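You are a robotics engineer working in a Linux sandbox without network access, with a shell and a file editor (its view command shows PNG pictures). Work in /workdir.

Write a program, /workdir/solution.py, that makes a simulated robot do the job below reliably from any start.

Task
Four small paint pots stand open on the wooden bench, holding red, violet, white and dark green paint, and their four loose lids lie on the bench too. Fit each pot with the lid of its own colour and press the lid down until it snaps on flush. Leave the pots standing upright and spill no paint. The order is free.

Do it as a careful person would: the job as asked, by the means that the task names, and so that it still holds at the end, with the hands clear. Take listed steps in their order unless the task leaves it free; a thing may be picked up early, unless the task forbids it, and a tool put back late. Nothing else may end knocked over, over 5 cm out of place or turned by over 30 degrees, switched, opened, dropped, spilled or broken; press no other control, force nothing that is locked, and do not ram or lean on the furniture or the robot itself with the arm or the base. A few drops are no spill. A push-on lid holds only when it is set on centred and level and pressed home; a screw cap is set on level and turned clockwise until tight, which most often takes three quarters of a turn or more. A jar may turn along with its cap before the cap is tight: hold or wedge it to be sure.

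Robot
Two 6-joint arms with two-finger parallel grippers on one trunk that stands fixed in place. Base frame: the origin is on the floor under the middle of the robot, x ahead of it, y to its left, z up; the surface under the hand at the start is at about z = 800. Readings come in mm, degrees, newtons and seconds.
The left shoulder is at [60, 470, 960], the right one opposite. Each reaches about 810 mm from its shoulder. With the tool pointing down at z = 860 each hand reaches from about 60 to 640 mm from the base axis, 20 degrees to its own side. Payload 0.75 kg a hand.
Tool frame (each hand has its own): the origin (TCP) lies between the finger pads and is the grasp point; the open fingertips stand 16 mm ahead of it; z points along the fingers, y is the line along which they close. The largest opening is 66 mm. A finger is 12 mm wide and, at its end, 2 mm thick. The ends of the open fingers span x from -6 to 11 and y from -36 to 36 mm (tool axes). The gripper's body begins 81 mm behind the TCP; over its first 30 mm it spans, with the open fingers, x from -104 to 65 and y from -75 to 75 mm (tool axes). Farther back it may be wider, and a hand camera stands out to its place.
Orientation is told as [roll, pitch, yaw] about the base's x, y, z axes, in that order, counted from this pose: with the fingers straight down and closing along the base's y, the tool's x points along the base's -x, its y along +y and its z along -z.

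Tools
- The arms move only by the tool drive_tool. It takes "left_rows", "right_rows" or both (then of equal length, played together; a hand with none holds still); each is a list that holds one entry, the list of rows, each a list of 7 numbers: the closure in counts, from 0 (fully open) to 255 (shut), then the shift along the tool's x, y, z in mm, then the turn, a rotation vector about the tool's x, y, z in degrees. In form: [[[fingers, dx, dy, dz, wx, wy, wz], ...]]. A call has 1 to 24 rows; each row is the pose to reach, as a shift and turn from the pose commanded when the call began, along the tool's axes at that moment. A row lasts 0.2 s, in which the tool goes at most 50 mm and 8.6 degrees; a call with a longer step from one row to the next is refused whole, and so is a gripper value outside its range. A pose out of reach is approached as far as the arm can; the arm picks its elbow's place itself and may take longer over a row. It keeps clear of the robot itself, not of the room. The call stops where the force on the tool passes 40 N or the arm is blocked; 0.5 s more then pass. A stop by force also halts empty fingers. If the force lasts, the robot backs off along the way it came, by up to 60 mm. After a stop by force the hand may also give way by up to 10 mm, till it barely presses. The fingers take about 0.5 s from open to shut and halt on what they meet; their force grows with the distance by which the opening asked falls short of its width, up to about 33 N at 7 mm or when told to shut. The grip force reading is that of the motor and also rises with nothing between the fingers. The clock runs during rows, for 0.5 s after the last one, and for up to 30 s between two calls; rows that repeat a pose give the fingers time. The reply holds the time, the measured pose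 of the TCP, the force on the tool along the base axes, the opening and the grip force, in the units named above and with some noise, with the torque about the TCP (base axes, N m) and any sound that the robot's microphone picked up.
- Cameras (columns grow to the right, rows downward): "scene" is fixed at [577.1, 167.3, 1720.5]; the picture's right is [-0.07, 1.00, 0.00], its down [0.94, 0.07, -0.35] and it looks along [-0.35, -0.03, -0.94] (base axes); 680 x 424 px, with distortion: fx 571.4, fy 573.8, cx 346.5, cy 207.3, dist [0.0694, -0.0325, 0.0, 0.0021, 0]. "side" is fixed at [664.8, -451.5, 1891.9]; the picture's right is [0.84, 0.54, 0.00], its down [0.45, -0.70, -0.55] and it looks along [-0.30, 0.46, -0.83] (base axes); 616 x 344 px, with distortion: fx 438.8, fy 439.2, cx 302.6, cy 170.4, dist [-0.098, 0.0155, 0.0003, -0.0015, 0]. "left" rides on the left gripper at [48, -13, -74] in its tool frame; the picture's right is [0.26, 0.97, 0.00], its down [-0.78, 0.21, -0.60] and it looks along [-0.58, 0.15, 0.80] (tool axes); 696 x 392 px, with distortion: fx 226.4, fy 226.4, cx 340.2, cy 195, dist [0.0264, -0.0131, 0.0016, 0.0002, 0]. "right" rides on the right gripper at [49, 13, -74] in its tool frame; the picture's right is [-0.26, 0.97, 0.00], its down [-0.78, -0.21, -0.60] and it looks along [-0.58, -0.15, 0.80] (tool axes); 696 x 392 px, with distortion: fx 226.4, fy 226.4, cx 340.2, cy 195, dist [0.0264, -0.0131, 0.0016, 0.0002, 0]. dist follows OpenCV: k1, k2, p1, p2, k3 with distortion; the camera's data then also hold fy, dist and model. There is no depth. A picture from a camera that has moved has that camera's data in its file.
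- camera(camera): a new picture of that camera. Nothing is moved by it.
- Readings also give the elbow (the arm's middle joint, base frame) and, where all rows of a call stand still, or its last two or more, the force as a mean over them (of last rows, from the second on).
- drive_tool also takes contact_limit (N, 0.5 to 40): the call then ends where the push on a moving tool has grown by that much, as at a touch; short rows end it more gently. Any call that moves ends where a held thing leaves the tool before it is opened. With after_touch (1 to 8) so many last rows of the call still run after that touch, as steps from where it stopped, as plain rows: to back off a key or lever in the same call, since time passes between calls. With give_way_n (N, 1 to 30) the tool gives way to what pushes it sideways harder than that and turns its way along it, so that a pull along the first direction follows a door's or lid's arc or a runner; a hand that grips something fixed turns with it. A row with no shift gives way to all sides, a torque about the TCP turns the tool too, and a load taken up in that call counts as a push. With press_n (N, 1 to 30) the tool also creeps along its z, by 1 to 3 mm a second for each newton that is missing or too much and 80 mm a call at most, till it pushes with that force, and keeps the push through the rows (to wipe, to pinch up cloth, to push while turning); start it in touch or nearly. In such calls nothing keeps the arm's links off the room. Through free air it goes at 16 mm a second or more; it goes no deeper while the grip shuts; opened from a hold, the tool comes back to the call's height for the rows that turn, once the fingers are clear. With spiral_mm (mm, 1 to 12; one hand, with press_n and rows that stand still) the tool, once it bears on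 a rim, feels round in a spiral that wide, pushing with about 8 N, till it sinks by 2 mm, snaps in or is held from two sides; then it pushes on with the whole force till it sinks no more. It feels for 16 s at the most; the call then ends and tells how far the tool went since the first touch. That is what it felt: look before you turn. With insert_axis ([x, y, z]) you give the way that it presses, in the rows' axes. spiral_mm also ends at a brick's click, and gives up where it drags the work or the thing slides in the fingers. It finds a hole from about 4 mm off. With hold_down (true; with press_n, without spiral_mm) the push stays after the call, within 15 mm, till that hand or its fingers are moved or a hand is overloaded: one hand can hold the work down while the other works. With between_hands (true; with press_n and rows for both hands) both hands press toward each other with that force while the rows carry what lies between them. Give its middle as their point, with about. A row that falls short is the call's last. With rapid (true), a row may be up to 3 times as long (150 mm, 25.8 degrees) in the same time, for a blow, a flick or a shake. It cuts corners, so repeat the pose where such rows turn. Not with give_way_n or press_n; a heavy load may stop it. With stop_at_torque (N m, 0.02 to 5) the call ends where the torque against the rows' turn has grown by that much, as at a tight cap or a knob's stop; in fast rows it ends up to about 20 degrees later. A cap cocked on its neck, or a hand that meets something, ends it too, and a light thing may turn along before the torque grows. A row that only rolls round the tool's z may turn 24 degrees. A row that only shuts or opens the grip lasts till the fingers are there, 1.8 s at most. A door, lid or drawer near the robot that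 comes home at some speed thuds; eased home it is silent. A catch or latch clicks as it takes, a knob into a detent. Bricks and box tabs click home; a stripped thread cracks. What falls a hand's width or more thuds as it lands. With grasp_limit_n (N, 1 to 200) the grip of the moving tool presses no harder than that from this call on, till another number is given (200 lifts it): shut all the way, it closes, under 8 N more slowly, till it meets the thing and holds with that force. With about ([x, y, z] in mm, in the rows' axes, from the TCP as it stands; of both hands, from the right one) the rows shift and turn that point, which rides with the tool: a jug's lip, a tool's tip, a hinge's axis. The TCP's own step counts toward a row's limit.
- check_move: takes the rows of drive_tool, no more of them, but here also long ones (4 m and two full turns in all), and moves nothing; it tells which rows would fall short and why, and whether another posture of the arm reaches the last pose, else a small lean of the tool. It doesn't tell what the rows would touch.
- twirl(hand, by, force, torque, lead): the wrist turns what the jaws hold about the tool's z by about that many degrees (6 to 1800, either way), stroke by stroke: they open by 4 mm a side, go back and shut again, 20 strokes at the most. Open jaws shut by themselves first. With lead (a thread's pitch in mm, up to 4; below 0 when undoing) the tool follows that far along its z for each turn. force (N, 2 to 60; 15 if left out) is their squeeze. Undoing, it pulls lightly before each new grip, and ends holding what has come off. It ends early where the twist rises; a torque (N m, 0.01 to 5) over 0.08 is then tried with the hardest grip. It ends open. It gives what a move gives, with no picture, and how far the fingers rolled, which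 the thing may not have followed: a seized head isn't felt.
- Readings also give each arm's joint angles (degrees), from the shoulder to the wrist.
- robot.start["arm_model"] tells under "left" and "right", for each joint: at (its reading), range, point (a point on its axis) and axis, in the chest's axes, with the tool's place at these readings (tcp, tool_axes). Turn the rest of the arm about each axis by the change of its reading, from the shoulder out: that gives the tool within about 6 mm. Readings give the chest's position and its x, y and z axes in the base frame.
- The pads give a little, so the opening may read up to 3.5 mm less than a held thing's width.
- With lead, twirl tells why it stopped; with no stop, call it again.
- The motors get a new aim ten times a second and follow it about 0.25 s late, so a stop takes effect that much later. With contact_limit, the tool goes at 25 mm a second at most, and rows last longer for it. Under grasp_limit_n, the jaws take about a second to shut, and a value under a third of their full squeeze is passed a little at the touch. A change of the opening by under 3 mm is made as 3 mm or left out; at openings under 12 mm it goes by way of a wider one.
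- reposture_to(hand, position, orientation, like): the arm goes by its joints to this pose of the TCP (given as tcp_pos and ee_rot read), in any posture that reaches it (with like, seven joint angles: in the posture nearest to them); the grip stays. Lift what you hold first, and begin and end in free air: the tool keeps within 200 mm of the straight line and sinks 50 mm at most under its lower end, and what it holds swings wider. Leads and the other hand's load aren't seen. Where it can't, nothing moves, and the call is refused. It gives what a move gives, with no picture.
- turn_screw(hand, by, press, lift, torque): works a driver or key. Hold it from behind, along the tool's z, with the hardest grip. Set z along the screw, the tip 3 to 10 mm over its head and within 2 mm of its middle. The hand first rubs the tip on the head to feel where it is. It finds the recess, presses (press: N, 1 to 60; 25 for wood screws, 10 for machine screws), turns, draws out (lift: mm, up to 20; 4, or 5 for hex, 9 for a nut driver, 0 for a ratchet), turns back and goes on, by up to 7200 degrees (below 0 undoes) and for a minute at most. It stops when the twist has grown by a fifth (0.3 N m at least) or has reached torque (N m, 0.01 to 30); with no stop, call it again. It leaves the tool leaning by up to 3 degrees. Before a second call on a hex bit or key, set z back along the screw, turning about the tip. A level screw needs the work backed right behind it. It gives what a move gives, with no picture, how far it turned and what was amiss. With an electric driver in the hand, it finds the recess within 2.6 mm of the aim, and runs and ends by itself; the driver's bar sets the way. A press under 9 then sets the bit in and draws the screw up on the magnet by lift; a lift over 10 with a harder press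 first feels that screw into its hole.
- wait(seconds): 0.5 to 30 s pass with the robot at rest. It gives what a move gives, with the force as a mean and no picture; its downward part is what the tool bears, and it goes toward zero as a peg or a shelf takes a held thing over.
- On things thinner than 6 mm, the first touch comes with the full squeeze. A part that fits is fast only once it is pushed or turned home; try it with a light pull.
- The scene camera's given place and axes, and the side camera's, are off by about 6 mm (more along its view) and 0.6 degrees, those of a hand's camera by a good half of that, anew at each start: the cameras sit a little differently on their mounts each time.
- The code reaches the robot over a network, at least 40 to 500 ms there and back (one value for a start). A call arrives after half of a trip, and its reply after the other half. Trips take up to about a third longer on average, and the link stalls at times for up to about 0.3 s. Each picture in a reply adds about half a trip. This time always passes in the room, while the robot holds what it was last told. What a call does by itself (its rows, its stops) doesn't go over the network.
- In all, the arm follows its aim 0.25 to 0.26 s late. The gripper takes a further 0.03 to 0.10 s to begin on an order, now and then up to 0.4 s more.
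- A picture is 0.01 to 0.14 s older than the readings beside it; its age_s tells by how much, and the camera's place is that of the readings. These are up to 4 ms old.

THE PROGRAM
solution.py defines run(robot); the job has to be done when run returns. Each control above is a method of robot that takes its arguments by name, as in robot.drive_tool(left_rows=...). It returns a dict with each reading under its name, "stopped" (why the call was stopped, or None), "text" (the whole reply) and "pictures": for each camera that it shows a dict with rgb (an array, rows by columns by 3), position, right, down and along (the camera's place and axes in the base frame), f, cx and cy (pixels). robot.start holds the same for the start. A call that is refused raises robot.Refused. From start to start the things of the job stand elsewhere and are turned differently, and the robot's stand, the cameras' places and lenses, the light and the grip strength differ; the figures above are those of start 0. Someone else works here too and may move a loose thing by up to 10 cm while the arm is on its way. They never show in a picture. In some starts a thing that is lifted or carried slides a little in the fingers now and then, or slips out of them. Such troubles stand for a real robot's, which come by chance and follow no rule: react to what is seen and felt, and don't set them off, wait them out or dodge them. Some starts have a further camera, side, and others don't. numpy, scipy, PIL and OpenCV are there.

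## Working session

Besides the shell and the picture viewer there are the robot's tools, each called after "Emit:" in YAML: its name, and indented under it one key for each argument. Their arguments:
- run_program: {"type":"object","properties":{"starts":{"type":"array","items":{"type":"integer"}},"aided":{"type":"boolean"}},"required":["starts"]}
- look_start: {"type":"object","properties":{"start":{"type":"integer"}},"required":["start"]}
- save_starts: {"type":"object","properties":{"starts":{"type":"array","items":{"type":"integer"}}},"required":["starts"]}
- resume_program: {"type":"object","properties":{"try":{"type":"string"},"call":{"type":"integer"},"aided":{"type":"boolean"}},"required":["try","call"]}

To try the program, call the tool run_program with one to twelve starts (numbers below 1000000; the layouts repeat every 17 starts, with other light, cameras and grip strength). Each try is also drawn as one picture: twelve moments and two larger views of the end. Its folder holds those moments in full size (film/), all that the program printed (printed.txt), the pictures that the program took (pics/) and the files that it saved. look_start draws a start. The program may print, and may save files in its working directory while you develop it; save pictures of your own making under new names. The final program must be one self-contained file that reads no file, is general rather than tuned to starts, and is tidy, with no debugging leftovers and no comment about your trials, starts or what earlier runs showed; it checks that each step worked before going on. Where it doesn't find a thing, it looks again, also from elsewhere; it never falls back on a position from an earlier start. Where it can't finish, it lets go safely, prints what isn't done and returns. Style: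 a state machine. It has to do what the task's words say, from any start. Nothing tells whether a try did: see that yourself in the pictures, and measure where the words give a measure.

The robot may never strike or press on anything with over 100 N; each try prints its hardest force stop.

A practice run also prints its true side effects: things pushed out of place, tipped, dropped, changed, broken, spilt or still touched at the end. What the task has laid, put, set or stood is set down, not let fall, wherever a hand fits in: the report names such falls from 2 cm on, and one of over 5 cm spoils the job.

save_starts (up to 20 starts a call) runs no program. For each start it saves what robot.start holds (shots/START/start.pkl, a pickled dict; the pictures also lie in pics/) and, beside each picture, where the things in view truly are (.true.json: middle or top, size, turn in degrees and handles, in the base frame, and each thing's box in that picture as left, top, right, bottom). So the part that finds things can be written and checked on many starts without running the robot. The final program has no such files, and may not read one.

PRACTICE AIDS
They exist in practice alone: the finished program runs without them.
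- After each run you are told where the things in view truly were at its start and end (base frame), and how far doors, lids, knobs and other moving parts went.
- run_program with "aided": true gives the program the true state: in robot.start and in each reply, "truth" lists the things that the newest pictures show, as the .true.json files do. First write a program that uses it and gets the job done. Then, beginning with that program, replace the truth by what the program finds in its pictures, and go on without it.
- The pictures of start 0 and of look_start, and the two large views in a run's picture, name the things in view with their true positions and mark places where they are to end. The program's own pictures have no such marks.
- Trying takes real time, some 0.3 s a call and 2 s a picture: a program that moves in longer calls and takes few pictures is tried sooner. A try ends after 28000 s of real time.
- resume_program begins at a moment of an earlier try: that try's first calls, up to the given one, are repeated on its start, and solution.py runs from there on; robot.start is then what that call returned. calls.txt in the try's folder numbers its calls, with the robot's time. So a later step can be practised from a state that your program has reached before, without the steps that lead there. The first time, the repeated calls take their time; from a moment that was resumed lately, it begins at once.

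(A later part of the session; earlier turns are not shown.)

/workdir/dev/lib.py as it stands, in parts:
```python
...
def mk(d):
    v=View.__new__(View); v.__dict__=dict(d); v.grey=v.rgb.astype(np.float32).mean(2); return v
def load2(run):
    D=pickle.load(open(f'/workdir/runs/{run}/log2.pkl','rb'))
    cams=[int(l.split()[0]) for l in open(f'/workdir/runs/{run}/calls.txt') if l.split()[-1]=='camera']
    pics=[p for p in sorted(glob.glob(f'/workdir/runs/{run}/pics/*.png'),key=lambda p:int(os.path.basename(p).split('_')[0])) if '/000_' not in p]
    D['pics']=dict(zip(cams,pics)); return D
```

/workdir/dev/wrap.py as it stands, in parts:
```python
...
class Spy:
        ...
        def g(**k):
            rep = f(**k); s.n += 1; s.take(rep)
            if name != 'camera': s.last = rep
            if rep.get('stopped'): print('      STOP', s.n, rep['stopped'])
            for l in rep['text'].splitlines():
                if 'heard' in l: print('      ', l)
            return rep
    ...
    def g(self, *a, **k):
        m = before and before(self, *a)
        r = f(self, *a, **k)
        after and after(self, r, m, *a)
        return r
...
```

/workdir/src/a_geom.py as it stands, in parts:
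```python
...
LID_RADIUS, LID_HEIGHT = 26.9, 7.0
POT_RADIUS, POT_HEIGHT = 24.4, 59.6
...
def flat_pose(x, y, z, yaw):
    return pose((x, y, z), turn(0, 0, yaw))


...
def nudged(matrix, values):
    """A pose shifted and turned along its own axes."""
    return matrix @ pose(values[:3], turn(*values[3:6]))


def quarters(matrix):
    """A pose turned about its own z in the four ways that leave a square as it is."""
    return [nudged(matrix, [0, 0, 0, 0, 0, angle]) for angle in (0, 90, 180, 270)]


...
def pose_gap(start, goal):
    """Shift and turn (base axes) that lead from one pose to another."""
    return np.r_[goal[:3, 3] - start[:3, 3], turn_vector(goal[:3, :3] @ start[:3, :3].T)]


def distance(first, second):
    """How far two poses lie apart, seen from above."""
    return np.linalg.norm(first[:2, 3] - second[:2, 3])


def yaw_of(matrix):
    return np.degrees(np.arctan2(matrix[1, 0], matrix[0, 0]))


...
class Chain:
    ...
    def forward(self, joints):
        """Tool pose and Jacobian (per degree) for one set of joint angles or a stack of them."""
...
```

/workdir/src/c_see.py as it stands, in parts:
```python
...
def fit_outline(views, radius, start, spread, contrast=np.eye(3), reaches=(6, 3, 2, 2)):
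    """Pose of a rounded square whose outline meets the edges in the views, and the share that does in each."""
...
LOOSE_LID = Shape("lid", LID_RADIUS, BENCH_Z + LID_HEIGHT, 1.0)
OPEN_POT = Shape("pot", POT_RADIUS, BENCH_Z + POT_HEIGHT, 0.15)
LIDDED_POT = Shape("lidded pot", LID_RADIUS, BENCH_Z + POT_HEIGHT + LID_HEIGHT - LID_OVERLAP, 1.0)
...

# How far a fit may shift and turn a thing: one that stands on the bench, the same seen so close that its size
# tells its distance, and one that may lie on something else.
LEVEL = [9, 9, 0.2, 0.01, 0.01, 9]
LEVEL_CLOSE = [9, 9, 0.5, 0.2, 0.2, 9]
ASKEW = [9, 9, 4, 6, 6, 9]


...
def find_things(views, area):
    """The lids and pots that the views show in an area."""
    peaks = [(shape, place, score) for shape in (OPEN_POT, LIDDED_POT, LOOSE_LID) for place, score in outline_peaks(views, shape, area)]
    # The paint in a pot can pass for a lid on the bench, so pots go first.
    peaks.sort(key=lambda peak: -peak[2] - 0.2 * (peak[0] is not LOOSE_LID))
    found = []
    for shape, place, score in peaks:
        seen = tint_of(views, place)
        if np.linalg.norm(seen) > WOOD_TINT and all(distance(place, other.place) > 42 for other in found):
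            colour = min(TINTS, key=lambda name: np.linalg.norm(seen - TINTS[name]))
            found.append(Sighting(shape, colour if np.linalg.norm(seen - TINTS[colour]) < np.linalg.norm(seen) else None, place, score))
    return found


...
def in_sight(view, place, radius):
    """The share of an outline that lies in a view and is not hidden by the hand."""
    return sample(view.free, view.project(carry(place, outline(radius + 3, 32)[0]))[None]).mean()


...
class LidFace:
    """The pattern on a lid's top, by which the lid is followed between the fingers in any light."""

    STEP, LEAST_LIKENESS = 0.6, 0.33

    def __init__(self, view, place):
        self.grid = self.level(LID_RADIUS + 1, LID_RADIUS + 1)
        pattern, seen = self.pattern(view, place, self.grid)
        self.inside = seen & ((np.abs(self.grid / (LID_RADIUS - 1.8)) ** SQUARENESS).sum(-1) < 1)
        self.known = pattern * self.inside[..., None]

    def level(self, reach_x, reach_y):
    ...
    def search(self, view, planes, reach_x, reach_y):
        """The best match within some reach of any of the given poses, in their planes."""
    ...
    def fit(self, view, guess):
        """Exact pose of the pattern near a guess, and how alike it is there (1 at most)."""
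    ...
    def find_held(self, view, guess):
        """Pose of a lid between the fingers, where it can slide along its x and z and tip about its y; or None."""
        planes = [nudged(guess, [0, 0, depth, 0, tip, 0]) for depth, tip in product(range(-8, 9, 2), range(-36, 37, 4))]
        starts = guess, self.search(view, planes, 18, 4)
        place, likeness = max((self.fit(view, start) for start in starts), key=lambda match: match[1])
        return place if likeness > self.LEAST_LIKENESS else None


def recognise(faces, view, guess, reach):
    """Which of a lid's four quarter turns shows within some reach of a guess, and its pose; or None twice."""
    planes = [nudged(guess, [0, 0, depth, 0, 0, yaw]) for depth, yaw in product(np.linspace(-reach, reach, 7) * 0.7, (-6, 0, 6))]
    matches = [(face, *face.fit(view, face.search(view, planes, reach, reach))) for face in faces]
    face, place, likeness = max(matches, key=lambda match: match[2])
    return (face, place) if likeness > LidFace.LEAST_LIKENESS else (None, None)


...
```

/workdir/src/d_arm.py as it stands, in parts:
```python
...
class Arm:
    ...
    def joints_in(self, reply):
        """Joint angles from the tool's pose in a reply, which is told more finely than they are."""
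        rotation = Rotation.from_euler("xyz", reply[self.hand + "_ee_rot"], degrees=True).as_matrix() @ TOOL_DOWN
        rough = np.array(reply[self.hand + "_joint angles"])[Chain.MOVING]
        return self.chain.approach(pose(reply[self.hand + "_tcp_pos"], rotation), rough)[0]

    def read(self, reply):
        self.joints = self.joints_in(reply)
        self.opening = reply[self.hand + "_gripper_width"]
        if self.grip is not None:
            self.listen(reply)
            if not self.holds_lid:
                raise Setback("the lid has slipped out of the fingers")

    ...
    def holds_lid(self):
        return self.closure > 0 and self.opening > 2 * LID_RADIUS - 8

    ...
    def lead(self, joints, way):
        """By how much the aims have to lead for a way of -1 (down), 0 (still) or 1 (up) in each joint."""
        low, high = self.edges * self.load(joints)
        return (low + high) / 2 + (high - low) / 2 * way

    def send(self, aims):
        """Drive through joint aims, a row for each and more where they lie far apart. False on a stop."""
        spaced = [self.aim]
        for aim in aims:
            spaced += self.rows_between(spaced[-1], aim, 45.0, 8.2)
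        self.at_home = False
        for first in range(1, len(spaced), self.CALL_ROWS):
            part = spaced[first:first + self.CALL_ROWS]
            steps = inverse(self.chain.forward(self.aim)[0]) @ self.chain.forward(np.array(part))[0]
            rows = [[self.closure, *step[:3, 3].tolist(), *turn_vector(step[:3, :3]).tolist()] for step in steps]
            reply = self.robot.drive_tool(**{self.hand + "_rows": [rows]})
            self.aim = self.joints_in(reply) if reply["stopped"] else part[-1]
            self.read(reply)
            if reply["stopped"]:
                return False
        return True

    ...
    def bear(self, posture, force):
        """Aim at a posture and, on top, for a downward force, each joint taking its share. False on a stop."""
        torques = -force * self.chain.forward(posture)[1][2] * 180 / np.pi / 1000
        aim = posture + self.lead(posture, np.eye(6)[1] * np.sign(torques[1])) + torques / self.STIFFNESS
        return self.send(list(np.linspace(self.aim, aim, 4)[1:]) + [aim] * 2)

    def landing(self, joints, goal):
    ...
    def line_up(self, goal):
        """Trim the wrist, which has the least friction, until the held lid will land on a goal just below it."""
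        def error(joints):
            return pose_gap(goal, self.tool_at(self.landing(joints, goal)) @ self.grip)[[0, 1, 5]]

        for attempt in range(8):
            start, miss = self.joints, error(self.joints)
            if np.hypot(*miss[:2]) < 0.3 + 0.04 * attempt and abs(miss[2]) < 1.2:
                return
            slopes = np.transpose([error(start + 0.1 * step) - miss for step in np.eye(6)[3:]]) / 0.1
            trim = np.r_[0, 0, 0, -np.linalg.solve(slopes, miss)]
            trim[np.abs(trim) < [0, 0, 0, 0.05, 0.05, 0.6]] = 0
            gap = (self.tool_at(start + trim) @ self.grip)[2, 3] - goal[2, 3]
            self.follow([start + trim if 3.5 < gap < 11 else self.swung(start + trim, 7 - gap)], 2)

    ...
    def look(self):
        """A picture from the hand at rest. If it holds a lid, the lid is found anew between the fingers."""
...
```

```bash
cd /workdir && for r in runs/019_* runs/020_* runs/022_*; do echo $r; grep -A5 -E "^\[[0-9]+\] grasp" $r/printed.txt | grep -E "grasp|bear|grip" | sed -E 's/ +/ /g; s/lid-goal \[[^]]*\]//; s/dq .*//; s/ q\[.*//' | paste - - - | cut -c1-220; done
```

```text
runs/019_start0
[48] grasp violet left 0 c0.2	 bear 0 F[-7.1 4.2 -0.7] moved [ 0.45 -0.85 0.43] 	 look 55  grip [ 2.17 -0.09 -0.88 -0.3 0.05 -0.01] w52.6 [0.42, 0.65] 
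 inspect pot (array([463.25, 193.07, 859.63]), np.float64(-9.9)) was [461. 193.] 4.18 82.19] grip [ 2.14 -0.07 -0.79 -0.42 0.06 -0.28]	[170] grasp red left 0 c0.3	 bear 0 F[-4.5 4. -3.6] moved [0.8 0.74 3.12] 
 look 177  grip [ 1.14 -0.03 1.3 0.43 0.34 -0.41] w52.6 [0.72, 0.72] 	[191] grasp white right 24 c1.4	 bear 0 F[ -5.6 -10.6 1.3] moved [-0.2 0.15 3.12] 
 look 198  grip [ 0.6 0.82 1.22 0.09 0.23 -0.32] w52.6 [0.76, 0.76] 	 inspect pot (array([459.76, 10.94, 860.69]), np.float64(-27.0)) was [468. 7.] 7.62 58.87] grip [ 0.46 0.75 1.64 0.76 -0.13 0.46]	[225] grasp dark gree
 bear 0 F[-1.9 -1.7 0.8] moved [0.73 0.39 2.88] 	 look 232  grip [2.12 0.86 0.6 0.13 0.38 0.01] w52.6 [0.46, 0.84] 	 inspect pot (array([ 448.77, -116.05, 860.06]), np.float64(-4.4)) was [ 449. -115.] .26 -6.78] grip [ 2
runs/019_start2
[47] grasp white right 0 c0.1	 bear 0 F[-0.3 -1.5 -0.7] moved [-0.26 -0.92 0.43] 	 look 54  grip [-0.07 0.54 -1.48 0.37 0.01 0.09] w52.7 [0.67, 0.67] 
 inspect pot (array([451.42, -81.54, 859.87]), np.float64(17.5)) was [448. -85.] 9.67 22.36] grip [-0.12 0.55 -1.37 0.16 0.01 0.15]	[240] grasp dark green right 0 c0.5	 bear 0 F[-5.7 -8.9 -1. ] moved [ 0.17 -0.18 2.18] 
 look 247  grip [ 0.29 0.53 -0. 0.18 0.09 0.12] w52.7 [0.72, 0.72] 	[257] grasp violet left 8 c0.0	 bear 0 F[-3.2 3.5 5.7] moved [-0.29 -0.96 2.55] 
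 look 264  grip [ 0.82 0.77 -0.4 0.27 0.03 0.36] w52.7 [0.7, 0.7] 	 inspect pot (array([451.95, 72.39, 859.74]), np.float64(-1.1)) was [453. 75.] 2 1.55 -1.67] grip [1.86 0.58 0.24 2.29 1.01 2.52]	[280] grasp red left 0 
 bear 0 F[-1.2 2.4 -1.4] moved [ 2.06 -2.63 6.55] 	 look 287  grip [ 2.3 0.67 4.16 -0.41 1.05 -0.08] w52.3 [0.18, 0.67] 	 inspect pot (array([467.57, 326.32, 859.57]), np.float64(-1.6)) was [467. 325.] 8.79 0.11] grip [ 
[359] grasp dark green right 0 c2.3	 bear 0 F[-13.3 -18.2 -0.7] moved [ 0.32 -0.12 2.92] 	 look 366  grip [0.65 0.48 1.24 0.39 0.21 0.38] w52.7 [0.61, 0.61] 
[399] grasp dark green right 8 c0.7	 bear 0 F[-5.8 -1.5 -0.4] moved [ 0.15 -0.11 2.2 ] 	 look 406  grip [ 0.11 0.42 -0.02 -0.27 -0.11 0.03] w52.5 [0.57, 0.57] 
 inspect pot (array([ 423.37, -256.37, 859.96]), np.float64(-3.7)) was [ 424. -256.] 5.03 -96.04] grip [ 0.02 0.38 0.25 -0.13 -0.1 0.04]	[503] grasp red left 0 c3.1	 bear 0 F[-2.7 0.2 3.8] moved [ 0.49 -0.01 1.42] 
 look 510  grip [-0.26 0.73 -1.01 0.69 0.53 0.07] w52.7 [0.7, 0.7] 	 inspect pot (array([467.63, 326.4 , 859.77]), np.float64(-1.6)) was [466. 325.] 7.53 67.28] grip [-0.36 0.72 -0.64 0.25 0.03 -0.76]	
runs/019_start4
[47] grasp dark green right 0 c0.1	 bear 0 F[5.2 7.5 0.3] moved [-0.5 0.68 2.12] 	 look 54  grip [-0.01 1.09 -0.17 0.18 0.47 -0.2 ] w52.7 [0.76, 0.76] 
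[68] grasp red left 0 c0.6	 bear 0 F[0.9 0.2 1.6] moved [ 0.26 -1.26 2.67] 	 look 75  grip [ 0.15 1.25 0.4 -0.06 0.23 -0.22] w52.7 [0.8, 0.8] 
 inspect pot (array([383.79, 309.09, 859.27]), np.float64(-27.6)) was [383. 307.] 9.42 -22.57] grip [-0. 1.43 0.77 0.07 -0.55 -0.16]	[104] grasp violet left 0 c1.4	 bear 0 F[-5.6 5.7 -1.4] moved [ 0.31 -0.34 3.06] 
 look 111  grip [0.07 1.41 0.69 0.39 0.09 0.07] w52.7 [0.82, 0.82] 	 inspect pot (array([489.77, 186.31, 859.79]), np.float64(-45.5)) was [488. 186.] .61 -133.58] grip [-0.01 1.44 0.89 0.12 -0.06 0.21]	[208] grasp white 
 bear 0 F[ -7.4 -10.7 0.1] moved [-0.24 1.39 3.13] 	 look 215  grip [-2.52 1.24 1.47 0.43 0.2 0.21] w52.6 [0.44, 0.76] 	 inspect pot (array([441.6 , 61. , 860.22]), np.float64(32.0)) was [452. 62.] 3.59 125.19] grip [-4.
runs/019_start7
[48] grasp red left 0 c0.2	 bear 0 F[ 4.6 -4.6 0.6] moved [ 0.29 -0.59 1.73] 	 look 55  grip [ 0.8 1.21 -0.16 -0.12 0.3 -0.11] w52.6 [0.81, 0.81] 
 inspect pot (array([411.41, 340.97, 859.67]), np.float64(26.4)) was [412. 340.] 6.22 -66.69] grip [ 0.91 1.26 0.28 0.06 -1.22 0.96]	[129] grasp violet left 0 c1.5	 bear 0 F[-7.5 3.3 -2.4] moved [ 1.36 -0.29 3.27] 
 look 136  grip [ 1. 1.35 1.22 -0.35 -0.02 0.32] w52.6 [0.84, 0.84] 	 inspect pot (array([488.42, 146.68, 859.5 ]), np.float64(-2.4)) was [490. 147.] .82 -176.69] grip [ 0.94 1.41 1.46 -0.64 -0.32 -0.1 ]	[216] grasp dark
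 bear 0 F[-1.5 1.1 -1.5] moved [ 0.44 -0.56 3.11] 	 look 223  grip [ 1.3 1.42 1.19 -0.24 -0.07 0.2 ] w52.6 [0.32, 0.79] 	 inspect pot (array([521.41, -14.03, 859.43]), np.float64(39.2)) was [520. -15.] 2.6 -44.27] grip [
[267] grasp white right 42 c3.2	 bear 0 F[-2.4 -4. 1.7] moved [-0.17 1.24 2.4 ] 	 look 274  grip [-0.52 1.31 0.89 -0.08 -0.74 -0.06] w52.6 [0.65, 0.65] 
 inspect pot (array([528.88, 65.39, 860.35]), np.float64(20.2)) was [516. 72.] 0.9 32.58] grip [-0.13 1.4 0.75 -1.31 0.17 -0.91]	[313] grasp violet left 0 c3.5	 bear 0 F[-5.3 2.7 4.4] moved [ 3.86 -1.49 6.49] 
 look 320  grip [ 3.14 1.61 2.37 3.94 3.02 -1.02] w52.6 [0.1, 0.77] 	 inspect pot (array([488.65, 147.24, 859.77]), np.float64(-2.0)) was [488. 149.] 5.97 -46.9 ] grip [ 3.18 1.72 2.42 4.29 2.65 -1.46]	[367] grasp white 
 bear 0 F[-4.1 -6.1 1.3] moved [0.34 1.78 2.61] 	 look 374  grip [ 0.37 1.32 -0.06 -0.28 -0.42 -0.26] w52.6 [0.64, 0.64] 	 inspect pot (array([528.13, 65.34, 860.46]), np.float64(23.5)) was [517. 70.] .85 0.61 23.46] gri
[412] grasp white right 42 c3.2	 bear 0 F[-2.6 -4.3 0. ] moved [0.52 0.54 2.88] 	 look 419  grip [ 0.81 1.26 0.1 0.01 -0.51 0.12] w52.6 [0.7, 0.7] 
 inspect pot (array([529.53, 64.5 , 860.17]), np.float64(20.5)) was [528.13 65.34] .77 0.7 21.88] grip [0.9 0.9 0.75 1.26 0.29 0.55]	[456] grasp white right 42 c3.0	 bear 0 F[ 2.3 1.3 -1.2] moved [1.72 1.38 2.69] 
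 look 463  grip [ 1.51 1.26 -0.93 -0.02 -0.42 0.26] w52.6 [0.21, 0.67] 	[473] grasp white right 42 c3.5	 bear 0 F[-2.6 -3.7 0.6] moved [1.69 0.9 2.49] 
 look 480  grip [ 1.03 1.26 -0.66 -0.08 -0.39 0.07] w52.6 [0.59, 0.68] 		
runs/020_start0
[53] grasp white right (24, 2.1, '') c1.3	 bear 0 F[-5.1 -7.6 4.9] moved [0.1 1.21 5.75] 	 look 60  grip [ 0.5 0.7 -2.5 0. -0.3 -0.1] w52.6 [0.42, 0.8] 
[94] grasp dark green right (8, 1.9, '') c2.8	 bear 0 F[ -7.1 -13.5 1. ] moved [-0.46 -0.25 5.67] 	 look 101  grip [ 0.5 0.8 -1.7 -0. -0.2 -0.4] w52.6 [0.74, 0.74] 
[134] grasp violet left (0, 0.3, '') c0.2	 bear 0 F[-2.4 1.6 8.4] moved [-0.23 0.21 4.36] 	 look 141  grip [-1.6 -0.2 -0.3 0.1 -0.7 -0. ] w52.6 [0.7, 0.7] 
[180] grasp red left (0, 0.2, '') c0.2	 bear 0 F[ 4.4 -4.3 5.8] moved [-0.13 -0.23 4.4 ] 	 look 187  grip [-0.2 -0. -0. -0. -0.2 0.2] w52.6 [0.71, 0.71] 
runs/020_start2
[53] grasp white right (0, 0.2, '') c0.5	 bear 0 F[0.3 0.2 2.8] moved [0.9 0.94 3.22] 	 look 60  grip [-1. 0.5 1.1 -0. -0.8 -0. ] w52.7 [0.71, 0.71] 
[95] grasp dark green right (0, 0.4, '') c0.4	 bear 0 F[-10. -14.9 0.1] moved [-0.26 0.43 3.76] 	 look 102  grip [-0.7 0.5 1.1 0.1 -0.1 -0.2] w52.7 [0.72, 0.72] 
[132] grasp violet left (8, 0.4, '') c0.2	 bear 0 F[-8.2 4.1 1.2] moved [-0.23 0.04 4.85] 	 look 139  grip [ 0.6 0.5 -0.2 0.1 -0.5 -0.2] w52.7 [0.7, 0.7] 
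[167] grasp red left (0, 0.9, '') c0.7	 bear 0 F[-3.4 5. -1.7] moved [ 1.2 -0.49 4.06] 	 look 174  grip [-0.8 0.7 0. -0. -0.8 -0. ] w52.7 [0.73, 0.73] 
runs/020_start4
[53] grasp dark green right (0, 0.0, '') c0.0	 bear 0 F[-0.2 0.7 2.6] moved [-0.29 0.34 4.72] 	 look 60  grip [ 0.9 1.2 0. 0.2 -0.3 0. ] w52.7 [0.75, 0.75] 
[95] grasp red left (0, 0.5, '') c0.6	 bear 0 F[-2.8 2.2 2.2] moved [ 0.6 -0.88 4.98] 	 look 102  grip [-0.6 1.1 -0.7 -0.2 -0.4 -0. ] w52.7 [0.84, 0.84] 
[137] grasp violet left (0, 1.3, '') c1.1	 bear 0 F[-5.5 5.8 5.9] moved [ 0.8 -0.95 4.91] 	 look 144  grip [ 0.3 1.1 -0.4 -0.1 0.1 -0.2] w52.7 [0.81, 0.81] 
[169] grasp white right (0, 2.9, 'RELAY') c0.0	 bear 0 F[-7.3 -8.1 -1.3] moved [0.72 0.85 4.85] 	 look 176  grip [ 0.1 1.2 -0.1 0. -0.5 -0.1] w52.7 [0.72, 0.72] 
[193] grasp white left (16, 0.9, '') c0.7	 bear 0 F[ 2.1 -1. 1.3] moved [ 1.73 -1.26 6.47] 	 look 200  grip [-0.2 1.6 -1.6 -0.4 0.2 -0.3] w52.7 [0.53, 0.54] 
runs/020_start7
[54] grasp red left (0, 0.2, '') c0.3	 bear 0 F[ 5.1 -3.7 2.2] moved [ 2.76 -1.96 4.93] 	 look 61  grip [-2.9 1.2 -0.4 0.1 -0.8 0.1] w52.6 [0.58, 0.8] 
[95] grasp violet left (0, 1.6, '') c1.5	 bear 0 F[ 4.2 -0.8 4.5] moved [ 1.93 -0.61 4.27] 	 look 102  grip [-1.3 1.3 0.1 0.3 0.1 0. ] w52.6 [0.83, 0.83] 
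[134] grasp dark green left (36, 4.7, '') c2.5	 bear 0 F[-6.6 12.2 1.5] moved [-1.02 -0.27 5.53] 	 look 141  grip [ 1.8 1.4 -2. 0.1 -0.1 0.3] w52.6 [0.82, 0.83] 
[174] grasp white right (0, 5.8, 'RELAY') c0.7	 bear 0 F[-2.1 -1.9 0.6] moved [ 0.37 -0.33 4.63] 	 look 181  grip [-0.4 1.4 -0.6 -0.1 -0.4 -0.1] w52.6 [0.86, 0.86] 
[199] grasp white left (16, 1.4, '') c0.1	 bear 0 F[-1.3 4.4 6.2] moved [-0.18 0.26 7.34] 	 look 206  grip [ 0.9 1.7 -2.8 0.2 -0. -0.5] w52.6 [0.32, 0.46] 
runs/022_start0
[79] grasp red left (0, 0.1, '') c0.2	 bear 0 F[-6. 4.5 1.2] moved [ 1.04 -0.61 4.39] 	 look 88  grip [-0.7 -0.3 -0.1 -0. -0.4 0.1] w52.6 [0.75, 0.75] 
[131] grasp violet left (0, 0.1, '') c0.1	 bear 0 F[-9.6 5.6 6.1] moved [ 0.33 -0.24 5.1 ] 	 look 140  grip [-0.2 -0.1 -1.2 0.1 -1.5 -0.2] w52.6 [0.7, 0.7] 
[183] grasp white right (24, 2.7, '') c1.5	 bear 0 F[ -5.3 -10.5 2.1] moved [-0.11 0.25 6.05] 	 look 192  grip [ 0.1 0.8 -1.8 0.2 -0. 0.2] w52.6 [0.7, 0.79] 
[230] grasp dark green right (8, 2.0, '') c1.9	 bear 0 F[-11.2 -17.2 -0.5] moved [0.86 0.95 6.46] 	 look 239  grip [-1.4 0.8 -2.4 -0. -0.1 0.3] w52.6 [0.45, 0.86] 
[270] grasp red right (0, 2.9, 'RELAY') c0.0	 bear 0 F[-12. -12.7 13.8] moved [ 0.51 1.86 10.75] 	 look 279  grip [0. 0. 0. 0. 0. 0.] w52.4 [] 
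[324] grasp red left (8, 0.4, '') c0.0	 bear 0 F[ 9.8 -14.6 6. ] moved [ 0.74 -0.92 7.4 ] 	 look 333  grip [ 1.2 0.1 -5.9 0.4 -3.4 0.2] w52.6 [0.2, 0.47] 
[386] grasp violet right (0, 3.0, 'RELAY') c0.1	 bear 0 F[-14.3 -9.9 8.1] moved [0.7 0.42 9.27] 	 look 395  grip [0. 0. 0. 0. 0. 0.] w52.6 [] 
[440] grasp violet left (8, 0.7, '') c0.4	 bear 0 F[ 2.8 -2.5 1.6] moved [ 0.69 -1.5 6.81] 	 look 449  grip [ 0.1 0.4 -3.3 -0.5 -2.9 -0.3] w52.6 [0.37, 0.45] 
runs/022_start2
[78] grasp white right (0, 0.3, '') c0.3	 bear 0 F[-5.1 -6.6 2.4] moved [0.52 0.41 4.05] 	 look 87  grip [-0.6 0.1 0.3 0. -0.7 -0.1] w52.7 [0.7, 0.7] 
[136] grasp red left (0, 0.2, '') c0.6	 bear 0 F[-10.9 14.2 -0.9] moved [ 0.19 -0.5 4.72] 	 look 145  grip [-0.2 0.7 -0. -0.3 -0.6 -0.3] w52.7 [0.77, 0.77] 
[191] grasp dark green right (0, 1.6, '') c0.4	 bear 0 F[-10.9 -15.6 0.8] moved [-0.39 0.13 4.17] 	 look 200  grip [-0.9 0.2 0.2 0.2 -0.2 -0.1] w52.7 [0.73, 0.73] 
[307] grasp violet left (8, 0.7, '') c0.4	 bear 0 F[-6.2 5. 6.1] moved [ 1.33 -0.5 4.83] 	 look 316  grip [-0.4 0.7 -0.5 0.2 -0.9 -0.4] w52.5 [0.73, 0.73] 
[511] grasp white left (0, 3.1, 'RELAY') c1.1	 bear 0 F[-1.7 1. 9.5] moved [ 0.46 -0.25 8.29] 	 look 520  grip [0. 0. 0. 0. 0. 0.] w52.7 [] 
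[569] grasp white right (8, 0.4, '') c0.0	 bear 0 F[ -9.6 -14.1 2.4] moved [-0.78 -0.57 4.95] 	 look 578  grip [ 0.7 0.1 -0.3 -0.4 -0.1 -0. ] w52.7 [0.36, 0.36] 
[607] grasp red right (0, 2.9, 'RELAY') c1.1	 bear 0 F[-4.5 -5.2 16.7] moved [0.21 0.65 9.15] 	 look 616  grip [0. 0. 0. 0. 0. 0.] w52.7 [] 
[657] grasp red left (8, 0.4, '') c0.0	 bear 0 F[-4.2 6.9 2.3] moved [-0.29 0.11 4.87] 	 look 666  grip [ 0.3 0.9 -0.7 -0. -0.2 -0.2] w52.7 [0.53, 0.52] 
[698] grasp dark green right (8, 3.9, '') c5.6	 look 710  grip [-0.2 0.6 3.4 -0.9 3.9 -1.6] w52.7 [0.39, 0.49] 	grasp: the fingers hold only the edge of the dark green lid
[719] grasp dark green right (0, 6.1, '') c3.9	 look 731  grip [-0. 0.3 0.7 -2. -1.7 0.5] w52.5 [0.64, 0.65] 	
```

```bash
cd /workdir && grep -A12 -E "^\[(324|440|270)\] grasp" runs/022_start0/printed.txt | cut -c1-220; grep -A14 -E "^\[(698|719|569)\] grasp" runs/022_start2/printed.txt | cut -c1-220; grep -h -B1 -A1 recognise runs/022_*/printed.txt | grep -A1 -B1 -E "recognise" | grep -E "recognise" | cut -c1-150
```

```text
[270] grasp red right (0, 2.9, 'RELAY') c0.0 q[ 50.  25. 105.  -8.  51.  58.]
    look 274  w65.5 [] 
    recognise [0.16, 0.12, 0.1, 0.1] None
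    measure lid 1 [ 331.81 -177.71  803.66] gap [-0.18  0.33 -0.02  0.07 -0.07 -0.84]
    bear 0 F[-12.  -12.7  13.8] moved [ 0.51  1.86 10.75] dq [ 0.01 -1.55  0.03  0.32  0.57 -0.86]
    look 279 lid-goal [ 1.41  3.8   5.69  0.69 -0.23 -0.74] grip [0. 0. 0. 0. 0. 0.] w52.4 [] 
[280] turn_over red right (0, 2.9, 'RELAY') 
    look 284  w65.9 [] 
    recognise [0.52, 0.23, 0.3, 0.2] [ 4.93 -0.85 -3.01 -0.65 -4.58  0.05]
    reach left 2 calls [-0.82 -0.8   0.8  -0.34 -0.27 -0.02] [ 38.  22. 119. 120.  68. -58.]
    look 288  w65.9 [] 
    recognise [0.45, 0.26, 0.3, 0.21] [-0.28 -0.26 -0.1   0.51  0.35  0.07]
    reach left 2 calls [ 0.21 -0.1   0.95  0.25 -0.23 -0.  ] [ 40.  23. 116. 121.  65. -57.]
--
[324] grasp red left (8, 0.4, '') c0.0 q[ 60.  48.  61.   3.  64. -27.]
    look 328  w65.7 [] 
    recognise [0.23, 0.24, 0.18, 0.56] [ 0.49  0.33 -0.47 -0.62  0.96 -0.26]
    bear 0 F[  9.8 -14.6   6. ] moved [ 0.74 -0.92  7.4 ] dq [ 0.01 -0.61 -0.29 -0.1   0.55  0.46]
    look 333 lid-goal [ 2.73 -2.21 -3.66 -4.27  0.33  0.12] grip [ 1.2  0.1 -5.9  0.4 -3.4  0.2] w52.6 [0.2, 0.47] 
[334] bring red left (8, 0.4, '') 
    look 337 lid-goal [  9.85 -10.86  30.77   0.49   1.12   1.33] grip [-1.6  0.3 -3.5 -0.2 -2.2  1.6] w52.6 [0.54, 0.56] 
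    measure pot 1 [408.42 376.31 859.51] gap [-0.04 -0.67  0.01  0.   -0.   -5.22]
[337] set_on red left (8, 0.4, '') c0.0 q[ 13.   8. 117.   2.  52. -33.]
    line_up 4 calls [ 0.05 -0.26  0.   -0.36 -0.18  0.28] gap 8.9
    bear 0 F[-9.6  2.7 -0.6] moved [ 0.83 -0.03  4.48] dq [-0.02 -0.71  0.   -0.02  0.07  0.01]
    look 347 lid-goal [-0.36 -0.02  2.92 -0.43  0.17  0.34] grip [-1.7  0.2 -3.2 -0.4 -2.2  1.6] w52.6 [0.56, 0.56] 
[347] press red left (8, 0.4, '') 
--
[440] grasp violet left (8, 0.7, '') c0.4 q[ 58.  53.  53.   7.  72. -74.]
    look 444  w65.5 [] 
    recognise [0.12, 0.23, 0.28, 0.43] [ 0.92  0.33  0.33  0.71 -0.1  -0.52]
    bear 0 F[ 2.8 -2.5  1.6] moved [ 0.69 -1.5   6.81] dq [ 0.   -0.62 -0.13  0.04  0.16  0.25]
    look 449 lid-goal [ 2.47 -2.25 -0.9  -1.3   2.01 -0.67] grip [ 0.1  0.4 -3.3 -0.5 -2.9 -0.3] w52.6 [0.37, 0.45] 
[450] bring violet left (8, 0.7, '') 
    look 453 lid-goal [16.71 -1.98 28.39  0.59  1.01  0.04] grip [ 0.3  0.5 -3.5 -0.  -1.8 -0.1] w52.6 [0.52, 0.52] 
    measure pot 1 [463.2  192.97 859.78] gap [-0.08  0.16  0.07  0.    0.   -0.33]
[453] set_on violet left (8, 0.7, '') c0.0 q[35. 29. 84. -4. 62. 31.]
    line_up 2 calls [ 0.15 -0.06  0.   -0.34 -0.14  0.17] gap 7.5
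    bear 0 F[ 4.  -2.   1.3] moved [ 1.15 -0.05  3.99] dq [-0.06 -0.49  0.05 -0.04 -0.16 -0.07]
    look 461 lid-goal [0.27 0.68 1.68 0.35 0.48 0.14] grip [ 0.2  0.5 -3.4  0.4 -1.1 -0.1] w52.6 [0.5, 0.5] 
[461] press violet left (8, 0.7, '') 
[569] grasp white right (8, 0.4, '') c0.0 q[61. 42. 73. -2. 58. 21.]
    look 573  w65.5 [] 
    recognise [0.2, 0.45, 0.12, 0.22] [-0.19 -0.5  -0.44  1.36 -0.82  0.28]
    bear 0 F[ -9.6 -14.1   2.4] moved [-0.78 -0.57  4.95] dq [ 0.   -0.71  0.31  0.14  0.25  0.07]
    look 578 lid-goal [-0.26  0.67  0.67  1.17 -0.97  0.19] grip [ 0.7  0.1 -0.3 -0.4 -0.1 -0. ] w52.7 [0.36, 0.36] 
[579] bring white right (8, 0.4, '') 
    look 582 lid-goal [17.71  6.5  28.17 -0.45 -0.53 -0.04] grip [ 0.9  0.2 -0.3 -0.9 -0.5  0. ] w52.7 [0.5, 0.5] 
    measure pot 1 [451.35 -81.52 860.24] gap [ 0.08  0.03  0.09 -0.    0.   -0.29]
[582] set_on white right (8, 0.4, '') c0.0 q[46. 40. 66. -3. 67. 33.]
    line_up 4 calls [ 0.37 -0.21  0.    0.36 -0.69 -0.36] gap 6.3
    bear 0 F[3.6 5.3 1.9] moved [0.54 0.87 4.11] dq [ 0.01 -0.35 -0.14  0.03  0.06  0.06]
    look 592 lid-goal [ 0.23 -0.18  1.31  0.2   0.14 -0.37] grip [ 1.   0.2 -0.5 -0.7  0.3  0. ] w52.7 [0.51, 0.51] 
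[592] press white right (8, 0.4, '') 
    bear 8 F[ 4.5  5.4 10.9] moved [-0.4 -0.6 -0.7] dq [-0.03 -0.05  0.22  0.06 -0.09 -0.05]
    look 595 lid-goal [-0.17 -0.62  0.51  0.13  0.11 -0.52] grip [ 0.9  0.1 -0.4 -0.8  0.1 -0.1] w52.7 [0.5, 0.5] 
--
[698] grasp dark green right (8, 3.9, '') c5.6 q[28. 21. 99.  4. 55.  7.]
    look 702  w65.7 [] 
    recognise [0.5, 0.27, 0.3, 0.27] [ 1.09  0.42  1.8  -4.56  1.69 -1.24]
    reach right 4 calls [-1.34 -0.84 -0.71 -0.18  0.24 -0.37] [30. 23. 95.  0. 61. 13.]
    look 710 lid-goal [ 0.25  0.62  5.71 -7.22  5.   -2.8 ] grip [-0.2  0.6  3.4 -0.9  3.9 -1.6] w52.7 [0.39, 0.49] 
grasp: the fingers hold only the edge of the dark green lid
[711] recover dark green right (8, 3.9, '') 
[713] choose dark green right (8, 3.9, '') 
[713] find_lid dark green right (0, 6.1, '') 
    look 716  w65.7 [] 
    look 719  w65.7 [] 
    measure lid 2 [ 439.73 -249.    860.36] gap [ 0.81  0.81  0.24  0.24  6.99 -5.45]
[719] grasp dark green right (0, 6.1, '') c3.9 q[26. 29. 85.  9. 74. 10.]
    look 723  w65.7 [] 
    recognise [0.63, 0.26, 0.35, 0.27] [ 0.17 -0.6   3.1  -4.59 -1.32  1.25]
    reach right 4 calls [ 0.06  0.39 -0.91  0.09  0.09  0.09] [28. 30. 84.  4. 76. 13.]
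    look 731 lid-goal [-0.9  -0.26  3.22 -5.86 -3.15  2.19] grip [-0.   0.3  0.7 -2.  -1.7  0.5] w52.5 [0.64, 0.65] 
[732] bring dark green right (0, 6.1, '') 
[732] find_pot dark green right (0, 6.1, '') 
    look 735 lid-goal [-15.09  84.34  70.17  -2.97   3.59   0.11] grip [-0.7  0.5  2.5 -3.3  2.1  0.7] w52.5 [0.54, 0.54] 
    look 738 lid-goal [ 46.9  -72.28 101.79  -6.23  12.21   0.72] grip [-0.6  0.5  2.2 -3.1  1.7  0.9] w52.5 [0.63, 0.63] 
    look 741 lid-goal [-67.93 -27.17  42.23 -10.79  21.47   1.18] grip [-0.6  0.5  2.  -4.   2.2  0.7] w52.5 [0.69, 0.69] 
    measure pot 3 [ 422.47 -254.98  859.94] gap [-0.53  0.02  0.34 -0.   -0.   -2.01]
[741] set_on dark green right (0, 6.1, '') c0.0 q[29. 24. 93.  3. 64. 10.]
    line_up 6 calls [-0.13  0.41  0.   -0.21 -0.21  0.07] gap 7.8
    bear 0 F[-9.3 -4.3  0.1] moved [0.83 1.01 6.02] dq [ 0.08 -0.75 -0.12 -0.05  0.18  0.04]
    look 753 lid-goal [-0.63  0.55  3.64 -0.08 -0.82  0.27] grip [-0.4  0.5  1.7 -3.8  1.4  0.9] w52.5 [0.53, 0.53] 
    recognise [0.19, 0.18, 0.22, 0.22] None
    recognise [0.14, 0.19, 0.16, 0.17] None
    recognise [0.12, 0.17, 0.12, 0.17] None
    recognise [0.2, 0.2, 0.19, 0.19] None
    recognise [0.22, 0.1, 0.17, 0.18] None
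    recognise [0.21, 0.07, 0.17, 0.15] None
    recognise [0.68, 0.15, 0.27, 0.17] [-1.5  -2.96 -0.12  0.24 -0.23  0.12]
    recognise [0.91, 0.37, 0.35, 0.38] [-0.83 -0.84 -0.24 -0.47 -0.07  0.33]
    recognise [0.16, 0.12, 0.1, 0.1] None
    recognise [0.52, 0.23, 0.3, 0.2] [ 4.93 -0.85 -3.01 -0.65 -4.58  0.05]
    recognise [0.45, 0.26, 0.3, 0.21] [-0.28 -0.26 -0.1   0.51  0.35  0.07]
    recognise [0.41, 0.21, 0.31, 0.23] [-0.13 -0.08  0.57  0.45 -0.18  0.79]
    recognise [0.23, 0.24, 0.18, 0.56] [ 0.49  0.33 -0.47 -0.62  0.96 -0.26]
    recognise [0.25, 0.3, 0.21, 0.6] [-1.17  0.3  -0.62 -0.61  0.31  0.65]
    recognise [0.17, 0.11, 0.15, 0.13] None
    recognise [0.54, 0.26, 0.25, 0.25] [ 5.58 -5.44 -1.53  0.21  1.34  1.81]
    recognise [0.59, 0.25, 0.26, 0.21] [ 0.06 -0.02  0.21  1.77  0.31  0.95]
    recognise [0.46, 0.28, 0.33, 0.2] [ 0.2   0.41  0.69  0.42  0.   -0.03]
    recognise [0.12, 0.23, 0.28, 0.43] [ 0.92  0.33  0.33  0.71 -0.1  -0.52]
    recognise [0.2, 0.24, 0.28, 0.54] [-2.21  1.88 -0.48 -0.94 -0.61  0.08]
    recognise [0.19, 0.16, 0.26, 0.23] None
    recognise [0.17, 0.16, 0.25, 0.23] None
    recognise [0.2, 0.18, 0.23, 0.25] None
    recognise [0.18, 0.16, 0.18, 0.18] None
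    recognise [0.12, 0.1, 0.15, 0.15] None
    recognise [0.15, 0.09, 0.19, 0.11] None
    recognise [0.26, 0.15, 0.18, 0.19] None
    recognise [0.25, 0.49, 0.24, 0.32] [ 2.36 -4.14 -0.22 -0.94  0.19 -0.59]
    recognise [0.25, 0.46, 0.15, 0.2] [ 0.3   2.26 -0.04 -0.21  0.38 -1.14]
    recognise [0.23, 0.45, 0.14, 0.2] [-0.04  1.09  0.46  1.82 -0.02 -0.45]
    recognise [0.2, 0.45, 0.12, 0.22] [-0.19 -0.5  -0.44  1.36 -0.82  0.28]
    recognise [0.26, 0.55, 0.14, 0.19] [-0.81 -0.75  0.73  0.19 -1.08 -0.09]
    recognise [0.12, 0.14, 0.1, 0.09] None
    recognise [0.22, 0.27, 0.24, 0.56] [-3.25 -1.   -0.02  2.18 -0.7  -3.71]
    recognise [0.18, 0.29, 0.25, 0.61] [-0.2  -0.15 -0.18 -0.34  0.27 -2.93]
    recognise [0.2, 0.24, 0.25, 0.65] [-0.13 -0.07  0.34 -0.17  0.31 -1.36]
    recognise [0.19, 0.26, 0.21, 0.55] [-0.41  0.84  0.69 -0.55  0.92 -0.29]
    recognise [0.33, 0.28, 0.22, 0.56] [-0.34  0.52 -1.06 -0.55 -0.15  0.72]
    recognise [0.5, 0.27, 0.3, 0.27] [ 1.09  0.42  1.8  -4.56  1.69 -1.24]
    recognise [0.63, 0.26, 0.35, 0.27] [ 0.17 -0.6   3.1  -4.59 -1.32  1.25]
    recognise [0.63, 0.33, 0.32, 0.33] [-1.42 -0.77 -0.08  0.43 -0.79 -0.17]
```

```bash
cd /workdir && python3 - <<'EOF'
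import re
def sub(path, old, new):
    s=open(path).read(); assert s.count(old)==1,(path,old,s.count(old)); open(path,'w').write(s.replace(old,new))
A='src/d_arm.py'
sub(A,'''        self.joints = self.joints_in(reply)
        self.opening''','''        self.joints = self.joints_in(reply)
        if reply.get("stopped"):
            self.aim = self.joints
        self.opening''')
sub(A,'''            self.aim = self.joints_in(reply) if reply["stopped"] else part[-1]
''','''            self.aim = part[-1]
''')
sub(A,'self.opening > 2 * LID_RADIUS - 8','self.opening > LID_RADIUS + POT_RADIUS - 1.5')
sub(A,'''        """Aim at a posture and, on top, for a downward force, each joint taking its share. False on a stop."""
        torques = -force * self.chain.forward(posture)[1][2] * 180 / np.pi / 1000
        aim = posture + self.lead(posture, np.eye(6)[1] * np.sign(torques[1])) + torques / self.STIFFNESS
        return self.send(list(np.linspace(self.aim, aim, 4)[1:]) + [aim] * 2)
''','''        """Push straight down from a posture, each joint taking its share. False on a stop.

        The push eases off within the same call, because a snap between two calls would not be heard.
        """
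        torques = -force * self.chain.forward(posture)[1][2] * 180 / np.pi / 1000
        idle = posture + self.lead(posture, np.eye(6)[1] * np.sign(torques[1]))
        full, eased = (idle + share * torques / self.STIFFNESS for share in (1.0, 0.4))
        return self.send([*np.linspace(self.aim, full, 4)[1:], *[full] * 6, eased, eased])
''')
sub(A,'''        for attempt in range(8):
            start, miss = self.joints, error(self.joints)
            if np.hypot(*miss[:2]) < 0.3 + 0.04 * attempt and abs(miss[2]) < 1.2:
                return
            slopes =''','''        def within(tolerance):
            miss = error(self.joints)
            return np.hypot(*miss[:2]) < tolerance and abs(miss[2]) < 1 + tolerance

        for attempt in range(10):
            if within(0.3 + 0.04 * attempt):
                self.look()
                if within(0.6 + 0.04 * attempt):
                    return
            start, miss = self.joints, error(self.joints)
            slopes =''')

C='src/c_see.py'
sub(C,'''# How far a fit may shift and turn a thing: one that stands on the bench, the same seen so close that its size
# tells its distance, and one that may lie on something else.
''','''# How far a fit may shift and turn a thing that stands on the bench; seen from close by, its size tells its distance.
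''')
sub(C,'ASKEW = [9, 9, 4, 6, 6, 9]\n','')
sub(C,'''    # The paint in a pot can pass for a lid on the bench, so pots go first.
    peaks.sort(key=lambda peak: -peak[2] - 0.2 * (peak[0] is not LOOSE_LID))
''','''    # A lid on a pot can pass for a rim, and the paint in a pot for a lid on the bench; not so the other way round.
    precedence = {LIDDED_POT: 0.45, OPEN_POT: 0.2, LOOSE_LID: 0.0}
    peaks.sort(key=lambda peak: -peak[2] - precedence[peak[0]])
''')
sub(C,'STEP, LEAST_LIKENESS = 0.6, 0.33','STEP = 0.6')
sub(C,'''        return place if likeness > self.LEAST_LIKENESS else None
''','''        return place if likeness > 0.25 else None
''')
sub(C,'''    planes = [nudged(guess, [0, 0, depth, 0, 0, yaw]) for depth, yaw in product(np.linspace(-reach, reach, 7) * 0.7, (-6, 0, 6))]
    matches = [(face, *face.fit(view, face.search(view, planes, reach, reach))) for face in faces]
    face, place, likeness = max(matches, key=lambda match: match[2])
    return (face, place) if likeness > LidFace.LEAST_LIKENESS else (None, None)
''','''    tilts = (0, 0), (7, 0), (-7, 0), (0, 7), (0, -7)
    planes = [nudged(guess, [0, 0, depth, *tilt, yaw]) for depth, tilt, yaw in product(np.linspace(-0.7, 0.7, 7) * reach, tilts, (-6, 0, 6))]
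    matches = [(face, *face.fit(view, face.search(view, planes, reach, reach))) for face in faces]
    *_, (_, _, second), (face, place, best) = sorted(matches, key=lambda match: match[2])
    return (face, place) if 2 * best - second > 0.47 else (None, None)
''')
EOF
cat > dev/t27.py <<'EOF'
from lib import *
# pre-grasp views: recognition, and level outline fits
for run in sys.argv[1:]:
    D=load2(run); faces={}
    for e in D['log']:
        if e['kind']=='look' and e['state']=='grasp' and e['grip'] is None:
            v=mk(e['view']); c=e['colour']; g=e['goal']; T=e['truth'][c+' pot lid']
            flat=flat_pose(g[0,3]+1,g[1,3]-1,807 if g[2,3]<830 else 863,yaw_of(g)+2)
            p,sh=fit_outline([v],LID_RADIUS,flat,LEVEL_CLOSE); p2,sh2=fit_outline([v],LID_RADIUS,flat,LEVEL)
            s=f"{e['n']} {c[:3]} {e['hand'][0]} Tz {T['centre'][2]} tilt {T.get('tilt')} close {pose_gap(g,p)[:2]} z{p[2,3]:.1f} {sh[0]:.2f} level {pose_gap(g,p2)[:2]} z{p2[2,3]:.1f} {sh2[0]:.2f} sight {in_sight(v,flat,LID_RADIUS):.2f}"
            if c in faces:
                t=time.time(); L=[]; f0=LidFace.fit
                def f(s_,*a): r=f0(s_,*a); L.append(round(float(r[1]),2)); return r
                LidFace.fit=f; fa,pl=recognise(faces[c],v,flat,8); LidFace.fit=f0
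                s+=f" rec {L} {None if pl is None else pose_gap(flat_pose(*g[:2,3],0,yaw_of(g)),pl).round(1)} {time.time()-t:.1f}s"
            else: faces[c]=[LidFace(v,q) for q in quarters(p)]
            print(s)
EOF
cd dev && python3 t27.py 022_start0 022_start2 020_start4 020_start7
```

```text
83 red l Tz 804.0 tilt 0 close [-0.31  0.11] z806.1 0.78 level [-0.42  0.04] z806.6 0.75 sight 1.00
135 vio l Tz 804.0 tilt 0 close [ 0.23 -0.  ] z806.3 0.91 level [0.22 0.06] z806.6 0.90 sight 1.00
187 whi r Tz 804.0 tilt 0 close [-0.24  0.09] z806.6 0.91 level [-0.26  0.08] z806.7 0.91 sight 1.00
234 dar r Tz 804.0 tilt 0 close [ 0.08 -0.13] z807.0 0.92 level [ 0.08 -0.13] z807.0 0.92 sight 1.00
274 red r Tz 804.0 tilt 180 close [ 0.76 -1.49] z806.0 0.41 level [ 0.39 -1.74] z806.9 0.49 sight 1.00 rec [0.17, 0.16, 0.28, 0.17] None 2.6s
328 red l Tz 804.0 tilt 0 close [0.21 0.02] z806.2 0.75 level [0.18 0.17] z806.6 0.77 sight 1.00 rec [0.24, 0.27, 0.2, 0.57] [  0.5   0.1 805.4  -0.7   0.6   0.1] 2.3s
390 vio r Tz 804.0 tilt 180 close [ 0.65 -0.69] z806.4 0.47 level [ 0.65 -0.8 ] z806.9 0.47 sight 1.00 rec [0.17, 0.14, 0.19, 0.17] None 2.2s
444 vio l Tz 804.0 tilt 0 close [0.35 0.14] z806.4 0.84 level [0.39 0.25] z806.6 0.83 sight 1.00 rec [0.13, 0.23, 0.29, 0.43] [  1.    0.5 806.6   0.6   0.3  -0.1] 2.4s
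82 whi r Tz 804.0 tilt 0 close [0.26 0.06] z806.9 0.93 level [0.25 0.06] z806.9 0.93 sight 1.00
140 red l Tz 804.0 tilt 0 close [-0.25  0.06] z806.6 0.85 level [-0.29  0.03] z806.8 0.85 sight 1.00
195 dar r Tz 804.0 tilt 0 close [-0.07  0.16] z806.8 0.88 level [-0.07  0.15] z806.9 0.88 sight 1.00
311 vio l Tz 804.0 tilt 0 close [ 0.42 -0.01] z807.1 0.92 level [ 0.42 -0.03] z807.0 0.92 sight 1.00
515 whi l Tz 804.0 tilt 180 close [ 0.22 -0.12] z806.1 0.89 level [ 0.21 -0.03] z806.5 0.87 sight 1.00 rec [0.28, 0.18, 0.26, 0.22] None 1.7s
573 whi r Tz 804.0 tilt 0 close [-0.01 -0.02] z806.9 0.95 level [-0.01 -0.03] z806.9 0.95 sight 1.00 rec [0.22, 0.46, 0.17, 0.24] [ -0.2  -0.5 806.5   1.1  -0.5   0.5] 1.5s
611 red r Tz 804.0 tilt 180 close [ 1.91 -1.06] z805.7 0.58 level [ 1.52 -1.96] z806.9 0.56 sight 1.00 rec [0.16, 0.17, 0.13, 0.13] None 1.5s
661 red l Tz 804.0 tilt 0 close [0.07 0.09] z806.8 0.87 level [0.06 0.1 ] z806.9 0.87 sight 1.00 rec [0.21, 0.26, 0.21, 0.55] [ -0.3   0.7 806.9  -0.8   0.8   0. ] 1.5s
702 dar r Tz 862.0 tilt 11 close [ 2.3  -0.17] z862.0 0.48 level [ 1.87 -0.27] z863.0 0.43 sight 1.00 rec [0.56, 0.26, 0.3, 0.28] [  0.1   0.2 863.8  -5.6   8.7  -3.8] 1.5s
723 dar r Tz 862.0 tilt 12 close [ 0.89 -0.78] z862.8 0.51 level [ 0.9  -0.75] z863.0 0.49 sight 1.00 rec [0.67, 0.27, 0.34, 0.27] [  0.3  -0.4 864.1  -5.2   9.1   1.2] 1.5s
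56 dar r Tz 804.0 tilt 0 close [-0.1  -0.17] z806.1 0.93 level [-0.12 -0.26] z806.4 0.91 sight 1.00
98 red l Tz 804.0 tilt 0 close [0.14 0.22] z805.5 0.82 level [-0.03 -0.09] z806.6 0.58 sight 1.00
140 vio l Tz 804.0 tilt 0 close [-0.08 -0.35] z806.1 0.94 level [-0.05 -0.43] z806.4 0.93 sight 1.00
172 whi r Tz 804.0 tilt 0 close [0.19 0.34] z806.4 0.94 level [0.15 0.34] z806.6 0.94 sight 1.00
196 whi l Tz 804.0 tilt 0 close [ 0.22 -0.08] z804.9 0.90 level [0.3  0.59] z806.5 0.47 sight 1.00 rec [0.26, 0.17, 0.15, 0.68] [  0.6  -0.  804.4   0.6   0.   -0.2] 1.5s
57 red l Tz 804.0 tilt 0 close [ 0.15 -0.09] z806.6 0.82 level [ 0.1  -0.11] z806.8 0.81 sight 1.00
98 vio l Tz 804.0 tilt 0 close [-0.3   0.13] z807.1 0.94 level [-0.3   0.13] z807.1 0.94 sight 1.00
137 dar l Tz 804.0 tilt 0 close [-0.36  0.01] z806.7 0.90 level [-0.56 -0.04] z806.9 0.91 sight 1.00
177 whi r Tz 804.0 tilt 0 close [-0.54  0.02] z807.2 0.95 level [-0.53  0.04] z807.1 0.95 sight 1.00
202 whi l Tz 804.0 tilt 0 close [-0.07  0.23] z806.6 0.95 level [-0.08  0.28] z806.7 0.95 sight 1.00 rec [0.3, 0.21, 0.59, 0.24] [  0.2  -0.1 805.2   0.4  -0.5  -0.1] 1.5s
```

```bash
cd /workdir/dev && cat > t28.py <<'EOF'
from lib import *
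# shares of level outline fits where no lid lies
S=[]
for run in sys.argv[1:]:
    D=load2(run)
    for e in D['log']:
        if e['kind']=='look' and e['state']=='grasp' and e['grip'] is None:
            v=mk(e['view']); g=e['goal']
            for d in (10,20,35,70):
                for a in (0,100,200,300):
                    flat=flat_pose(g[0,3]+d*np.cos(np.radians(a)),g[1,3]+d*np.sin(np.radians(a)),807,yaw_of(g)+a/10)
                    s=in_sight(v,flat,LID_RADIUS)
                    if s>0.5:
                        p,sh=fit_outline([v],LID_RADIUS,flat,LEVEL_CLOSE)
                        if distance(p,g)>3: S.append((d,sh[0]/s))
S=np.array(S)
for d in (10,20,35,70): print(d,(S[:,0]==d).sum(),np.percentile(S[S[:,0]==d,1],[50,90,97,100]))
EOF
python3 t28.py 022_start0 022_start2 020_start4 020_start7
```

```text
10 112 [0.35 0.4  0.43 0.48]
20 112 [0.29 0.36 0.42 0.49]
35 112 [0.29 0.36 0.39 0.45]
70 61 [0.29 0.39 0.41 0.46]
```

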